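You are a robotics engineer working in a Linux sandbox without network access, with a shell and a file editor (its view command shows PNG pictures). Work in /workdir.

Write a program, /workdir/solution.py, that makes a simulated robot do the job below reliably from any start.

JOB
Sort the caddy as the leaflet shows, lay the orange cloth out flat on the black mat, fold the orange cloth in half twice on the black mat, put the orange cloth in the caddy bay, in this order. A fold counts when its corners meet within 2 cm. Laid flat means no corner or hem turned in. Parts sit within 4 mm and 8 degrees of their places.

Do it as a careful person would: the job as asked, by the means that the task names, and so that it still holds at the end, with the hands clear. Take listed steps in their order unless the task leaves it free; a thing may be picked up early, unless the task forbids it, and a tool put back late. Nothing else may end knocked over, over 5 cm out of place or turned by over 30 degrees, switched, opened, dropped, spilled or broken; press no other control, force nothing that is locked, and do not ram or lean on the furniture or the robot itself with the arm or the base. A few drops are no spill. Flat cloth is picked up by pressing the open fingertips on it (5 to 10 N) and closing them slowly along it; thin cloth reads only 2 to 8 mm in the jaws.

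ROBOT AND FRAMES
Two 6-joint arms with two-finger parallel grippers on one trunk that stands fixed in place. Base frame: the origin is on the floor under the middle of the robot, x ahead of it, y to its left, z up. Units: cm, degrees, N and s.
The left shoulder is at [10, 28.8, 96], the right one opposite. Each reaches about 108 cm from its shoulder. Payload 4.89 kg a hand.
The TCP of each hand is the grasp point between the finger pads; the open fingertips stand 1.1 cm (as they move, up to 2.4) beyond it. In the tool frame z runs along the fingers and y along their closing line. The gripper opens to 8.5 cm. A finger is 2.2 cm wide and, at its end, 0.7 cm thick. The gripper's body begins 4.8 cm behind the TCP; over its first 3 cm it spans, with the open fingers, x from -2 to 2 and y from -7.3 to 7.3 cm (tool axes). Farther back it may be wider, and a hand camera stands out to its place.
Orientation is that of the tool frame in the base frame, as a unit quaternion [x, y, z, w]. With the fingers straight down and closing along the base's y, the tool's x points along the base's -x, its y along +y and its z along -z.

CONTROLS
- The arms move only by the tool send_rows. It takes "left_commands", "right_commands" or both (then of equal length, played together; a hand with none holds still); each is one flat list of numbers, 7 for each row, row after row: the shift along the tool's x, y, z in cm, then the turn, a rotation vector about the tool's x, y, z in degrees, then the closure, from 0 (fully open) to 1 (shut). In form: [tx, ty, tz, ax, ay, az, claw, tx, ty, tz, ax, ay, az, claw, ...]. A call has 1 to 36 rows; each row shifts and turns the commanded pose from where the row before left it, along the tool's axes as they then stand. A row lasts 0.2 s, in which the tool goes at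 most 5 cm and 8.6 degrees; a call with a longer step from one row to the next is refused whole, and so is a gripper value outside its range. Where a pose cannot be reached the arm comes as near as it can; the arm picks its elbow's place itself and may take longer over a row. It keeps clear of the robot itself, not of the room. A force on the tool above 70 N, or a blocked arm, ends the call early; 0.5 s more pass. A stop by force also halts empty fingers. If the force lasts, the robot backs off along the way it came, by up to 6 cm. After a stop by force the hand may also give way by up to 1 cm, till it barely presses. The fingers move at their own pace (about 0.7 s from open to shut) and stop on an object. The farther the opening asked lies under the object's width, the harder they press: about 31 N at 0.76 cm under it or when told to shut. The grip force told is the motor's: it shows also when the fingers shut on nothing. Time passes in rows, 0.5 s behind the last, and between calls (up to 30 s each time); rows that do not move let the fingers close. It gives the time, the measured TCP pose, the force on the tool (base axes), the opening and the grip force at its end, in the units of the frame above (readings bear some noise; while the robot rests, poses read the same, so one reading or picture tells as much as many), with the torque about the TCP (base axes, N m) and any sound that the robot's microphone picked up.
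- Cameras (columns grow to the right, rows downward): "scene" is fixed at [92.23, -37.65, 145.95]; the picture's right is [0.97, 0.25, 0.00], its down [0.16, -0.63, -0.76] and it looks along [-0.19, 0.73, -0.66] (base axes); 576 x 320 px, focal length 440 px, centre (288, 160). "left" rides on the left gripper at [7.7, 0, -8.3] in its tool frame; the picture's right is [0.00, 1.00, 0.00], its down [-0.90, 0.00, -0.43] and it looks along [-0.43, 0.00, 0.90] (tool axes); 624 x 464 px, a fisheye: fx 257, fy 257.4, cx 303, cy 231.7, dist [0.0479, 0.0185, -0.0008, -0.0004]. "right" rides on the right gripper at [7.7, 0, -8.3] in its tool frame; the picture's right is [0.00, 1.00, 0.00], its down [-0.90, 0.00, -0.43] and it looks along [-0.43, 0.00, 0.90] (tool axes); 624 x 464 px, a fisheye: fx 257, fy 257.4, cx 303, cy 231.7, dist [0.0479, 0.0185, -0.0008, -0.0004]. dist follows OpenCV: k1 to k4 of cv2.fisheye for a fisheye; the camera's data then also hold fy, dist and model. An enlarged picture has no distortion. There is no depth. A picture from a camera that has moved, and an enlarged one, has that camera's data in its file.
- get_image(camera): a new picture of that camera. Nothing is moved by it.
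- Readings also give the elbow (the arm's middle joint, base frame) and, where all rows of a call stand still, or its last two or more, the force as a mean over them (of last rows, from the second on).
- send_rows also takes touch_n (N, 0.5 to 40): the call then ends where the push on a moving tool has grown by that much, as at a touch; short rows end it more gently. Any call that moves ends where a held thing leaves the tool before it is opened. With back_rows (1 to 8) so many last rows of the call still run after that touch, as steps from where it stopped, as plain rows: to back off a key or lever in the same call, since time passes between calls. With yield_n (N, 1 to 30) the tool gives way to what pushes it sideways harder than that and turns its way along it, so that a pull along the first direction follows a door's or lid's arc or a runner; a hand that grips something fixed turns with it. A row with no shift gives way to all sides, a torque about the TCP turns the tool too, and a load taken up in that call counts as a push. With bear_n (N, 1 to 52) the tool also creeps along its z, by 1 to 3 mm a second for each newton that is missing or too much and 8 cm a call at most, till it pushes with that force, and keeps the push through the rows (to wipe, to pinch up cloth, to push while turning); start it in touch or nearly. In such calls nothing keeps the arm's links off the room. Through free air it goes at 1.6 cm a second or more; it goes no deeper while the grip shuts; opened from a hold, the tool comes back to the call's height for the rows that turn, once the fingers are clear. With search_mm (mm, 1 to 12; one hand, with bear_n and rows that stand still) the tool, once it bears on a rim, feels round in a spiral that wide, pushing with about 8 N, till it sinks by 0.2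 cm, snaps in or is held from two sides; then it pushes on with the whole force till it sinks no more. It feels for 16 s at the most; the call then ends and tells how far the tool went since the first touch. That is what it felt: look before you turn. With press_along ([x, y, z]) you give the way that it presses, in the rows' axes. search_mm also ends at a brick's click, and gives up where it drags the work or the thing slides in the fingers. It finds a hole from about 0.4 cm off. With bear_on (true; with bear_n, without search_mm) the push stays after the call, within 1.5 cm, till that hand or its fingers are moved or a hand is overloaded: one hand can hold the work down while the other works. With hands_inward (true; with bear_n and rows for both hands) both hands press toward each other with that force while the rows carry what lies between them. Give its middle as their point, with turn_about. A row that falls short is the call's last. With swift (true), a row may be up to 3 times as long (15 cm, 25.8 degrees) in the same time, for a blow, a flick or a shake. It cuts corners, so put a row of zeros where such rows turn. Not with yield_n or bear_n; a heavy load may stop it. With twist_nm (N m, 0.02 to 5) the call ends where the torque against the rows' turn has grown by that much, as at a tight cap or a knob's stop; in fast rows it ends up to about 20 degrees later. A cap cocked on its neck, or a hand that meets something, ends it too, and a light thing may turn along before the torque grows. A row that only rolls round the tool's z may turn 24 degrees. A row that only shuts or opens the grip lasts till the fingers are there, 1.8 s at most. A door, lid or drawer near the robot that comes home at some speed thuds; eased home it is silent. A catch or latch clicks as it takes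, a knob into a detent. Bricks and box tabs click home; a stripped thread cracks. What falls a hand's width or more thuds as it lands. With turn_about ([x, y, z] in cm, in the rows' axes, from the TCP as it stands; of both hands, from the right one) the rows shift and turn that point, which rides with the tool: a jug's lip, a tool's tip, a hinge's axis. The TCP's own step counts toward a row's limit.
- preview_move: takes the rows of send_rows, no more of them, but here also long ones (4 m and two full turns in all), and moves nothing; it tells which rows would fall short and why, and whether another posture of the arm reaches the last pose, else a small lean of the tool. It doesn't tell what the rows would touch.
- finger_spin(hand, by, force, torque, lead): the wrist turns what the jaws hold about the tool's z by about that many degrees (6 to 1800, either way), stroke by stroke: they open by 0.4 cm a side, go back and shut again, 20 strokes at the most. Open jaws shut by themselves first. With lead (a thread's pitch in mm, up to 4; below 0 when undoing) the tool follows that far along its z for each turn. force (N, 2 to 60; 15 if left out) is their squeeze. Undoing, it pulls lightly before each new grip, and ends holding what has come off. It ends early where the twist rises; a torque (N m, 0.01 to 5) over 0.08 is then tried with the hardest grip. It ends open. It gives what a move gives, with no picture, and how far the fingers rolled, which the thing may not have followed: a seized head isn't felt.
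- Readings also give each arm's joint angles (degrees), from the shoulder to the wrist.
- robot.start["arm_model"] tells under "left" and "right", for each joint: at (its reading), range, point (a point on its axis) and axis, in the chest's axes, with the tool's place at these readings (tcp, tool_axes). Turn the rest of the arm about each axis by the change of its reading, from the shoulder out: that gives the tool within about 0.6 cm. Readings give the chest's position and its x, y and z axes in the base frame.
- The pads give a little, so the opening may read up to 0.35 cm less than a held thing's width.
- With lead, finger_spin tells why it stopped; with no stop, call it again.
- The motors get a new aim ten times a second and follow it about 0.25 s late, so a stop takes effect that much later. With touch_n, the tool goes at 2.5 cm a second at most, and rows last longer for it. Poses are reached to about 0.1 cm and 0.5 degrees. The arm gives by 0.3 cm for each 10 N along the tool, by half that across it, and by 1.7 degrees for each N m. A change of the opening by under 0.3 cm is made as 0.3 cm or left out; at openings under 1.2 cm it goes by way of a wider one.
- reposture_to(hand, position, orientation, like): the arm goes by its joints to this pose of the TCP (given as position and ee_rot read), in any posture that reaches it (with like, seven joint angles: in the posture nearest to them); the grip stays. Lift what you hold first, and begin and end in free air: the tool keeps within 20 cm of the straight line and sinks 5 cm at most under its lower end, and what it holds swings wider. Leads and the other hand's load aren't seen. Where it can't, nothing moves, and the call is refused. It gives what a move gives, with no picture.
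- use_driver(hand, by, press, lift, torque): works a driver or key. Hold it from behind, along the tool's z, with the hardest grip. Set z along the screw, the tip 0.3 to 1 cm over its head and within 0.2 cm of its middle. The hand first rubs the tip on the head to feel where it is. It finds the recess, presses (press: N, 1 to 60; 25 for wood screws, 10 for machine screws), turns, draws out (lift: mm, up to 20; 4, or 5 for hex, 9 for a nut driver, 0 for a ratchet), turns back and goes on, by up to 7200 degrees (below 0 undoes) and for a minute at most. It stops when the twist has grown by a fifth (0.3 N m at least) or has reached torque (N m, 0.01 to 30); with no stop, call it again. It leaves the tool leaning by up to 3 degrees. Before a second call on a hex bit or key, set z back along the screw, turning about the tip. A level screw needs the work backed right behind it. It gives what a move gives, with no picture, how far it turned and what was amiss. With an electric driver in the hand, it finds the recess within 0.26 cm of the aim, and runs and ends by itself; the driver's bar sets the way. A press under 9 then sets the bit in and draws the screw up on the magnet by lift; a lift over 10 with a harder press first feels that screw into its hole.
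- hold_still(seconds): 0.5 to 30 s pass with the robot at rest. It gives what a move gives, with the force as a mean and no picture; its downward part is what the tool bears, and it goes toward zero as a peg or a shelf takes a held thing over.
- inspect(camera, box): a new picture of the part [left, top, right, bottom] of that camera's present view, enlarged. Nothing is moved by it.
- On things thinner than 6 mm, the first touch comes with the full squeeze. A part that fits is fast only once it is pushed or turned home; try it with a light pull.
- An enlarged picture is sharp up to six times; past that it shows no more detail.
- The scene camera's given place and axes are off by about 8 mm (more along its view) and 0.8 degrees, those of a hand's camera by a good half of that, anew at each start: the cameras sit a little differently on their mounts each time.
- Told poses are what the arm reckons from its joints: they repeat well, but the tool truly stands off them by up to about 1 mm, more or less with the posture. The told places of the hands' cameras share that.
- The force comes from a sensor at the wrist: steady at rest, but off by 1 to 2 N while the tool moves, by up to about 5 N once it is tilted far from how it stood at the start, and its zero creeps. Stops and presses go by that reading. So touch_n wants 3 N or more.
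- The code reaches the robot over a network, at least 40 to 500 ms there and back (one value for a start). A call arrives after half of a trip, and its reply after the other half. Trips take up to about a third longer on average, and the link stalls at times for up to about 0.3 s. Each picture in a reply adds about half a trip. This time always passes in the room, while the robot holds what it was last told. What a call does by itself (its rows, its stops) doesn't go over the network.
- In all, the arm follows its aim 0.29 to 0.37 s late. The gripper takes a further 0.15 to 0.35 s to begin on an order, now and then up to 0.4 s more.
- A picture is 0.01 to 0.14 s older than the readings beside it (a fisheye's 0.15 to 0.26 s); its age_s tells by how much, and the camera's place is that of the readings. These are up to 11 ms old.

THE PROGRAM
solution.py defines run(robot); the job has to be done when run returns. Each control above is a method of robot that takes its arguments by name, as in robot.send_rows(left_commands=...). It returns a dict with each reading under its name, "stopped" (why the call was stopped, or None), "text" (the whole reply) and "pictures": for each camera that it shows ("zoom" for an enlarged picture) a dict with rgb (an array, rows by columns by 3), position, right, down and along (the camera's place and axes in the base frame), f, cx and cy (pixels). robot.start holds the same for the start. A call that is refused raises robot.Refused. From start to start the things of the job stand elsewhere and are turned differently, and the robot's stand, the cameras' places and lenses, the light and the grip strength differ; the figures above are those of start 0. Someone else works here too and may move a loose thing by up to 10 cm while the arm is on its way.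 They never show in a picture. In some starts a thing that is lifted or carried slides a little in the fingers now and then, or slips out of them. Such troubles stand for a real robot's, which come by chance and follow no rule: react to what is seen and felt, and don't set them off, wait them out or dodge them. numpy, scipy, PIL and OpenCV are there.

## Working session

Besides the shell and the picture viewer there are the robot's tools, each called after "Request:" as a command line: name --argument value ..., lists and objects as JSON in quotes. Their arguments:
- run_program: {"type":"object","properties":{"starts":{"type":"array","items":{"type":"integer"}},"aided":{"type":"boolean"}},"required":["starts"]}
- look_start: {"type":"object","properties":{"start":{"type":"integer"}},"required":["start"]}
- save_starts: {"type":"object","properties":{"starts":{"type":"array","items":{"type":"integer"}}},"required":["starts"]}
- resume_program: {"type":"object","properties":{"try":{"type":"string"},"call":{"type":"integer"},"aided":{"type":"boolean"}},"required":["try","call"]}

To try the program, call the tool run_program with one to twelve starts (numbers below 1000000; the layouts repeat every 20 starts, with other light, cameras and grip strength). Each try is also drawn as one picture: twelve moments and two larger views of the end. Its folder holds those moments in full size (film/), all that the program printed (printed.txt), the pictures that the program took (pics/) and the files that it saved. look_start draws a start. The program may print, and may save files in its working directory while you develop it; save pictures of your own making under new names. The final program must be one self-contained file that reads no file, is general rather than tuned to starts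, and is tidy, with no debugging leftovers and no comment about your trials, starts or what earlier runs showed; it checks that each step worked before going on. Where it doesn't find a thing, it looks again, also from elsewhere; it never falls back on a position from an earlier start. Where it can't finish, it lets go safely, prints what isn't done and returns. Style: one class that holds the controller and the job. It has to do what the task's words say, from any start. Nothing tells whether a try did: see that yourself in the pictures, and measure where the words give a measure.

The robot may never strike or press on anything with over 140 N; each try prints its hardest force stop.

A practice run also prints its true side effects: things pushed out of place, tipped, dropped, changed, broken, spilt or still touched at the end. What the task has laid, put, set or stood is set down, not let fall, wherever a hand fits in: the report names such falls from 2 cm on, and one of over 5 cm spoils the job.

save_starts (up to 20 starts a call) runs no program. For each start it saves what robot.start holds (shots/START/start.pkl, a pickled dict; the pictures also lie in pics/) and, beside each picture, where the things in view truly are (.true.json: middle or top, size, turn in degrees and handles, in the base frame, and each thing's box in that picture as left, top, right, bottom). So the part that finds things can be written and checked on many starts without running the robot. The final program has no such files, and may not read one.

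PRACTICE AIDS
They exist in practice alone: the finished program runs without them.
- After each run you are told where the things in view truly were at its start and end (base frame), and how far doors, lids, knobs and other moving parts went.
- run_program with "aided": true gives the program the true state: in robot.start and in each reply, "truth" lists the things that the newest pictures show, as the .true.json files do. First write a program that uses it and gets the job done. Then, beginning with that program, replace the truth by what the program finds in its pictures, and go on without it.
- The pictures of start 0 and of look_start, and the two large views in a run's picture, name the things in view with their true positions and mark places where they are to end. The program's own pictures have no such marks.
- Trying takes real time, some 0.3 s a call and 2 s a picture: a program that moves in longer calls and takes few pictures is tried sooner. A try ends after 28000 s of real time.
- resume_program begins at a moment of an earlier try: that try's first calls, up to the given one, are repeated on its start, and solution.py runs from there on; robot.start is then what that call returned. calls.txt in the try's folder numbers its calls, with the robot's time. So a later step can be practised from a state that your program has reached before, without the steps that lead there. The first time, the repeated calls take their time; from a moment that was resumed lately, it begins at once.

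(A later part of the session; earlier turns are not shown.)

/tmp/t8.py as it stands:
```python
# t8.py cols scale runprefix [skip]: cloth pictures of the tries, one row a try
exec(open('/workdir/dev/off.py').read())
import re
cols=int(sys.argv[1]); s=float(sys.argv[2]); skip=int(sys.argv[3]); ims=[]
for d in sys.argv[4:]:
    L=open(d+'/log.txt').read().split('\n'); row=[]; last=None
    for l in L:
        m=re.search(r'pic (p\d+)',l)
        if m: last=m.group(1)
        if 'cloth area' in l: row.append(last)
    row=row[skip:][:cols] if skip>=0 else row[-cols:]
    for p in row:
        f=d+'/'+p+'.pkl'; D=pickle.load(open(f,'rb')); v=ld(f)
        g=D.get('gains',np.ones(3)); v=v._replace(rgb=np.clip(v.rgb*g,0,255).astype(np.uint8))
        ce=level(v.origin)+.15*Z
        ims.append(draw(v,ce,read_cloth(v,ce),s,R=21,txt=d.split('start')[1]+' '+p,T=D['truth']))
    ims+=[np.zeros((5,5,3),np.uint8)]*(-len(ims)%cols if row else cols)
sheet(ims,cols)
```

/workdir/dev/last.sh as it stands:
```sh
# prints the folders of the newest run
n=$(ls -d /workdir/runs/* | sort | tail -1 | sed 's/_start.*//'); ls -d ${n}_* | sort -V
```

```bash
cd /workdir; for d in $(sh dev/last.sh); do echo $d; grep -v "pic p\|true cloth\|cloth area" $d/log.txt | cut -c1-200; done; python3 /tmp/t8.py 4 6 1 runs/025_start{2,6,7,9}; cp v/m.png v/a.png;  python3 /tmp/t8.py 2 6 0 runs/025_start{0,1,3,4,5,8}; python3 -c "
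import cv2,numpy as np
a=cv2.imread('/workdir/v/a.png');b=cv2.imread('/workdir/v/m.png');h=b.shape[0]//2
b=np.hstack([b[:h],b[h:]]);cv2.imwrite('/workdir/v/m.png',np.vstack([a,b]))"
```

```text
/workdir/runs/025_start0
variant 1
  #28 STOP stopped in row 8 (left hand): the force on the tool changed by as much as was asked; the commanded pose now lies on the row's line, as far along as th
  pinch ('left', [23.9, 10.5, 2.6], 0, 0.78)
/workdir/runs/025_start1
variant 1
  #28 STOP stopped in row 7 (left hand): the force on the tool changed by as much as was asked; the commanded pose now lies on the row's line, as far along as th
  pinch ('left', [24.0, 10.5, 2.7], 0, 0.28)
hem 2.87 [17.49, 0.24, 0.15] [-7.4, 7.86, 0.15] False
/workdir/runs/025_start2
variant 1
  #28 STOP stopped in row 8 (left hand): the force on the tool changed by as much as was asked; the commanded pose now lies on the row's line, as far along as th
  pinch ('left', [24.0, 10.5, 2.7], 0, 0.4)
hem 0.43 [-5.58, 10.07, 0.15] [-11.61, -17.28, 0.15] True
  #44 STOP stopped in row 8 (right hand): the force on the tool changed by as much as was asked; the commanded pose now lies on the row's line, as far along as t
  #45 STOP stopped in row 7 (left hand): the force on the tool changed by as much as was asked; the commanded pose now lies on the row's line, as far along as th
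  pinch ('right', [-8.6, -16.2, 2.7], 4, 0.65) ('left', [-3.2, 8.0, 2.7], 0, 0.0)
hem 1.71 [-6.78, 9.37, 0.15] [-10.89, -18.2, 0.15] True
  #57 STOP stopped in row 7 (right hand): the force on the tool changed by as much as was asked; the commanded pose now lies on the row's line, as far along as t
  #58 STOP stopped in row 7 (left hand): the force on the tool changed by as much as was asked; the commanded pose now lies on the row's line, as far along as th
  pinch ('right', [-8.4, -16.4, 2.7], 4, 0.25) ('left', [-3.9, 7.9, 2.7], 0, 0.72)
  hung 0.22 0.22 [-1.3, 0.0, 0.0] [1.0, 0.6, -1.0]
  #65 STOP stopped in row 4 (left hand): the force on the tool changed by as much as was asked; the commanded pose now lies on the row's line, as far along as th
  #66 STOP stopped in row 6 (right hand): the force on the tool changed by as much as was asked; the commanded pose now lies on the row's line, as far along as t
hem 0.44 [12.54, -17.33, 0.15] [14.14, 10.69, 0.15] True
  #78 STOP stopped in row 7 (right hand): the force on the tool changed by as much as was asked; the commanded pose now lies on the row's line, as far along as t
  #79 STOP stopped in row 7 (left hand): the force on the tool changed by as much as was asked; the commanded pose now lies on the row's line, as far along as th
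  pinch ('right', [10.1, -15.3, 2.7], 0, 0.79) ('left', [11.2, 9.3, 2.8], 0, 0.25)
  hung 0.22 0.25 [-0.2, -0.4, 0.6] [0.6, 1.3, -2.3]
  #86 STOP stopped in row 5 (left hand): the force on the tool changed by as much as was asked; the commanded pose now lies on the row's line, as far along as th
  #87 STOP stopped in row 3 (right hand): the force on the tool changed by as much as was asked; the commanded pose now lies on the row's line, as far along as t
/workdir/runs/025_start3
variant 1
  #28 STOP stopped in row 7 (left hand): the force on the tool changed by as much as was asked; the commanded pose now lies on the row's line, as far along as th
  pinch ('left', [24.0, 10.4, 2.7], 0, 0.65)
/workdir/runs/025_start4
variant 1
  #28 STOP stopped in row 7 (left hand): the force on the tool changed by as much as was asked; the commanded pose now lies on the row's line, as far along as th
  pinch ('left', [23.8, 11.1, 2.7], 0, 0.61)
  #32 STOP stopped in row 6 (left hand): the held thing left the tool; the commanded pose is now the measured one
/workdir/runs/025_start5
variant 1
  #28 STOP stopped in row 7 (left hand): the force on the tool changed by as much as was asked; the commanded pose now lies on the row's line, as far along as th
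  pinch ('left', [24.1, 10.5, 2.7], 0, 0.64)
hem 1.89 [18.97, 0.45, 0.15] [-8.96, 6.48, 0.15] False
/workdir/runs/025_start6
variant 0
  #28 STOP stopped in row 7 (left hand): the force on the tool changed by as much as was asked; the commanded pose now lies on the row's line, as far along as th
  pinch ('left', [23.7, 11.1, 2.7], 0, 0.19)
hem 0.59 [-12.07, 8.07, 0.15] [-13.4, -19.76, 0.15] True
  #44 STOP stopped in row 7 (right hand): the force on the tool changed by as much as was asked; the commanded pose now lies on the row's line, as far along as t
  #45 STOP stopped in row 7 (left hand): the force on the tool changed by as much as was asked; the commanded pose now lies on the row's line, as far along as th
  pinch ('right', [-10.7, -18.0, 2.7], 0, 0.23) ('left', [-9.3, 6.6, 2.7], 0, 0.08)
hem 0.68 [-12.66, 7.62, 0.15] [-14.03, -19.14, 0.15] True
Traceback (most recent call last):
  File "solution.py", line 910, in run
    j.hang_and_lay(spots, X * np.sign(b.place[1] - a.place[1]))
    ~~~~~~~~~~~~~~^^^^^^^^^^^^^^^^^^^^^^^^^^^^^^^^^^^^^^^^^^^^^
  File "solution.py", line 835, in hang_and_lay
    if not self.pinch(spots, width):
           ~~~~~~~~~~^^^^^^^^^^^^^^
  File "solution.py", line 785, in pinch
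    self.set_on(spots, width)
    ~~~~~~~~~~~^^^^^^^^^^^^^^
  File "solution.py", line 779, in set_on
    self.travel(*pose, opening, hand)
    ~~~~~~~~~~~^^^^^^^^^^^^^^^^^^^^^^
  File "solution.py", line 475, in travel
    raise RuntimeError('an arm did not reach its place')
RuntimeError: an arm did not reach its place

/workdir/runs/025_start7
variant 1
  #28 STOP stopped in row 7 (left hand): the force on the tool changed by as much as was asked; the commanded pose now lies on the row's line, as far along as th
  pinch ('left', [24.1, 10.6, 2.7], 0, 0.68)
hem 0.47 [-4.23, 7.79, 0.15] [-9.21, -19.8, 0.15] True
  #44 STOP stopped in row 8 (right hand): the force on the tool changed by as much as was asked; the commanded pose now lies on the row's line, as far along as t
  #45 STOP stopped in row 7 (left hand): the force on the tool changed by as much as was asked; the commanded pose now lies on the row's line, as far along as th
  pinch ('right', [-6.4, -18.2, 2.6], 0, 0.53) ('left', [-1.7, 5.8, 2.7], 0, 0.56)
  hung 0.24 0.2 [-1.6, 0.0, -0.3] [0.5, 0.2, 1.0]
  #52 STOP stopped in row 3 (left hand): the force on the tool changed by as much as was asked; the commanded pose now lies on the row's line, as far along as th
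  #53 STOP stopped in row 3 (right hand): the force on the tool changed by as much as was asked; the commanded pose now lies on the row's line, as far along as t
hem 0.44 [13.63, -15.32, 0.15] [13.93, 12.18, 0.15] True
  #65 STOP stopped in row 8 (right hand): the force on the tool changed by as much as was asked; the commanded pose now lies on the row's line, as far along as t
  #66 STOP stopped in row 8 (left hand): the force on the tool changed by as much as was asked; the commanded pose now lies on the row's line, as far along as th
  pinch ('right', [10.8, -13.5, 2.7], 0, 0.53) ('left', [11.2, 10.7, 2.7], 0, 0.77)
  hung 0.24 0.2 [-1.0, -0.6, -0.5] [1.8, -0.2, 1.9]
  #73 STOP stopped in row 3 (left hand): the force on the tool changed by as much as was asked; the commanded pose now lies on the row's line, as far along as th
  #74 STOP stopped in row 5 (right hand): the force on the tool changed by as much as was asked; the commanded pose now lies on the row's line, as far along as t
hem 0.62 [-12.34, 9.39, 0.15] [-9.49, -17.62, 0.15] True
  #85 STOP stopped in row 7 (right hand): the force on the tool changed by as much as was asked; the commanded pose now lies on the row's line, as far along as t
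  #86 STOP stopped in row 7 (left hand): the force on the tool changed by as much as was asked; the commanded pose now lies on the row's line, as far along as th
  pinch ('right', [-6.9, -15.8, 2.7], 3, 0.24) ('left', [-9.0, 8.8, 2.7], 0, 0.24)
  hung 0.24 0.24 [-1.1, 0.0, -1.4] [0.4, 0.4, 0.7]
  #93 STOP stopped in row 5 (left hand): the force on the tool changed by as much as was asked; the commanded pose now lies on the row's line, as far along as th
  #94 STOP stopped in row 5 (right hand): the force on the tool changed by as much as was asked; the commanded pose now lies on the row's line, as far along as t
/workdir/runs/025_start8
variant 1
  #28 STOP stopped in row 7 (left hand): the force on the tool changed by as much as was asked; the commanded pose now lies on the row's line, as far along as th
  pinch ('left', [24.0, 10.6, 2.8], 0, 0.72)
/workdir/runs/025_start9
variant 0
  #28 STOP stopped in row 7 (left hand): the force on the tool changed by as much as was asked; the commanded pose now lies on the row's line, as far along as th
  pinch ('left', [24.0, 10.5, 2.6], 0, 0.59)
hem 0.39 [-11.51, 8.36, 0.15] [-14.82, -19.35, 0.15] True
  #44 STOP stopped in row 8 (right hand): the force on the tool changed by as much as was asked; the commanded pose now lies on the row's line, as far along as t
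  #45 STOP stopped in row 7 (left hand): the force on the tool changed by as much as was asked; the commanded pose now lies on the row's line, as far along as th
  pinch ('right', [-11.9, -17.8, 2.6], 0, 0.26) ('left', [-9.0, 6.6, 2.7], 0, 0.23)
  hung 0.26 0.23 [-0.3, -0.5, -0.2] [0.3, 1.0, 0.0]
  #52 STOP stopped in row 3 (left hand): the force on the tool changed by as much as was asked; the commanded pose now lies on the row's line, as far along as th
  #53 STOP stopped in row 3 (right hand): the force on the tool changed by as much as was asked; the commanded pose now lies on the row's line, as far along as t
hem 0.85 [-12.66, 11.35, 0.15] [-12.96, -15.57, 0.15] True
  #66 STOP stopped in row 7 (right hand): the force on the tool changed by as much as was asked; the commanded pose now lies on the row's line, as far along as t
  #67 STOP stopped in row 7 (left hand): the force on the tool changed by as much as was asked; the commanded pose now lies on the row's line, as far along as th
  pinch ('right', [-10.1, -14.2, 2.7], 8, 0.26) ('left', [-9.5, 10.3, 2.7], 0, 0.26)
  hung 0.26 0.26 [-0.5, 1.0, -0.1] [-0.1, 0.7, -0.4]
  #74 STOP stopped in row 5 (left hand): the force on the tool changed by as much as was asked; the commanded pose now lies on the row's line, as far along as th
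  #75 STOP stopped in row 7 (right hand): the force on the tool changed by as much as was asked; the commanded pose now lies on the row's line, as far along as t
hem 0.28 [11.78, -15.48, 0.15] [12.53, 12.53, 0.15] True
  #87 STOP stopped in row 8 (right hand): the force on the tool changed by as much as was asked; the commanded pose now lies on the row's line, as far along as t
  #88 STOP stopped in row 8 (left hand): the force on the tool changed by as much as was asked; the commanded pose now lies on the row's line, as far along as th
  pinch ('right', [9.2, -13.5, 2.7], 0, 0.82) ('left', [9.9, 11.0, 2.9], 0, 0.2)
  hung 0.2 0.2 [0.5, -0.4, -0.3] [0.4, 1.2, -0.2]
  #95 STOP stopped in row 4 (left hand): the force on the tool changed by as much as was asked; the commanded pose now lies on the row's line, as far along as th
  #96 STOP stopped in row 3 (right hand): the force on the tool changed by as much as was asked; the commanded pose now lies on the row's line, as far along as t
```

View /workdir/v/m.png

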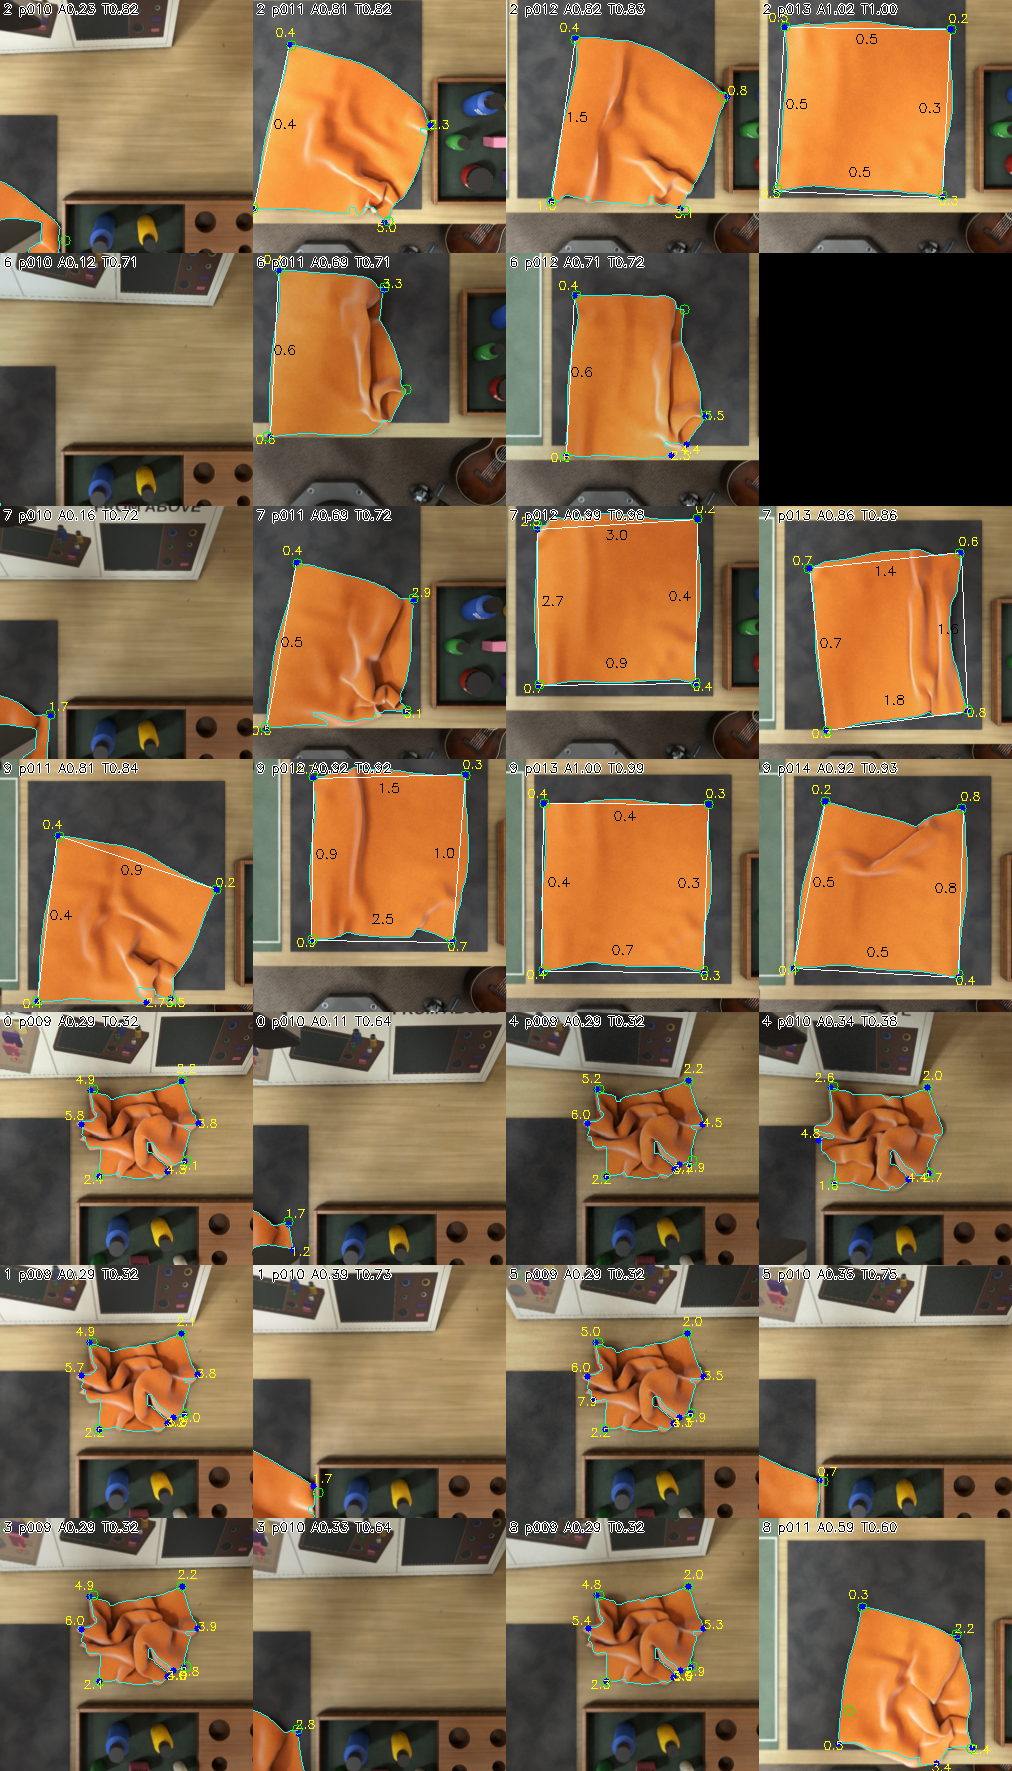

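```bash
cd /workdir && tail -n 8 runs/025_start6/calls.txt | cut -c1-400; tail -n 5 runs/025_start6/printed.txt | cut -c1-300; ls runs/025_start6/film
```

```text
49 105.4 s send_rows
50 107.5 s send_rows
51 112.2 s send_rows
52 115.9 s send_rows
53 116.8 s send_rows
54 117.0 s inspect
55 121.7 s send_rows
56 122.6 s send_rows
00_0s.png
01_10s.png
02_18s.png
03_32s.png
04_45s.png
05_60s.png
06_69s.png
07_83s.png
08_95s.png
09_108s.png
10_116s.png
11_123s.png
```

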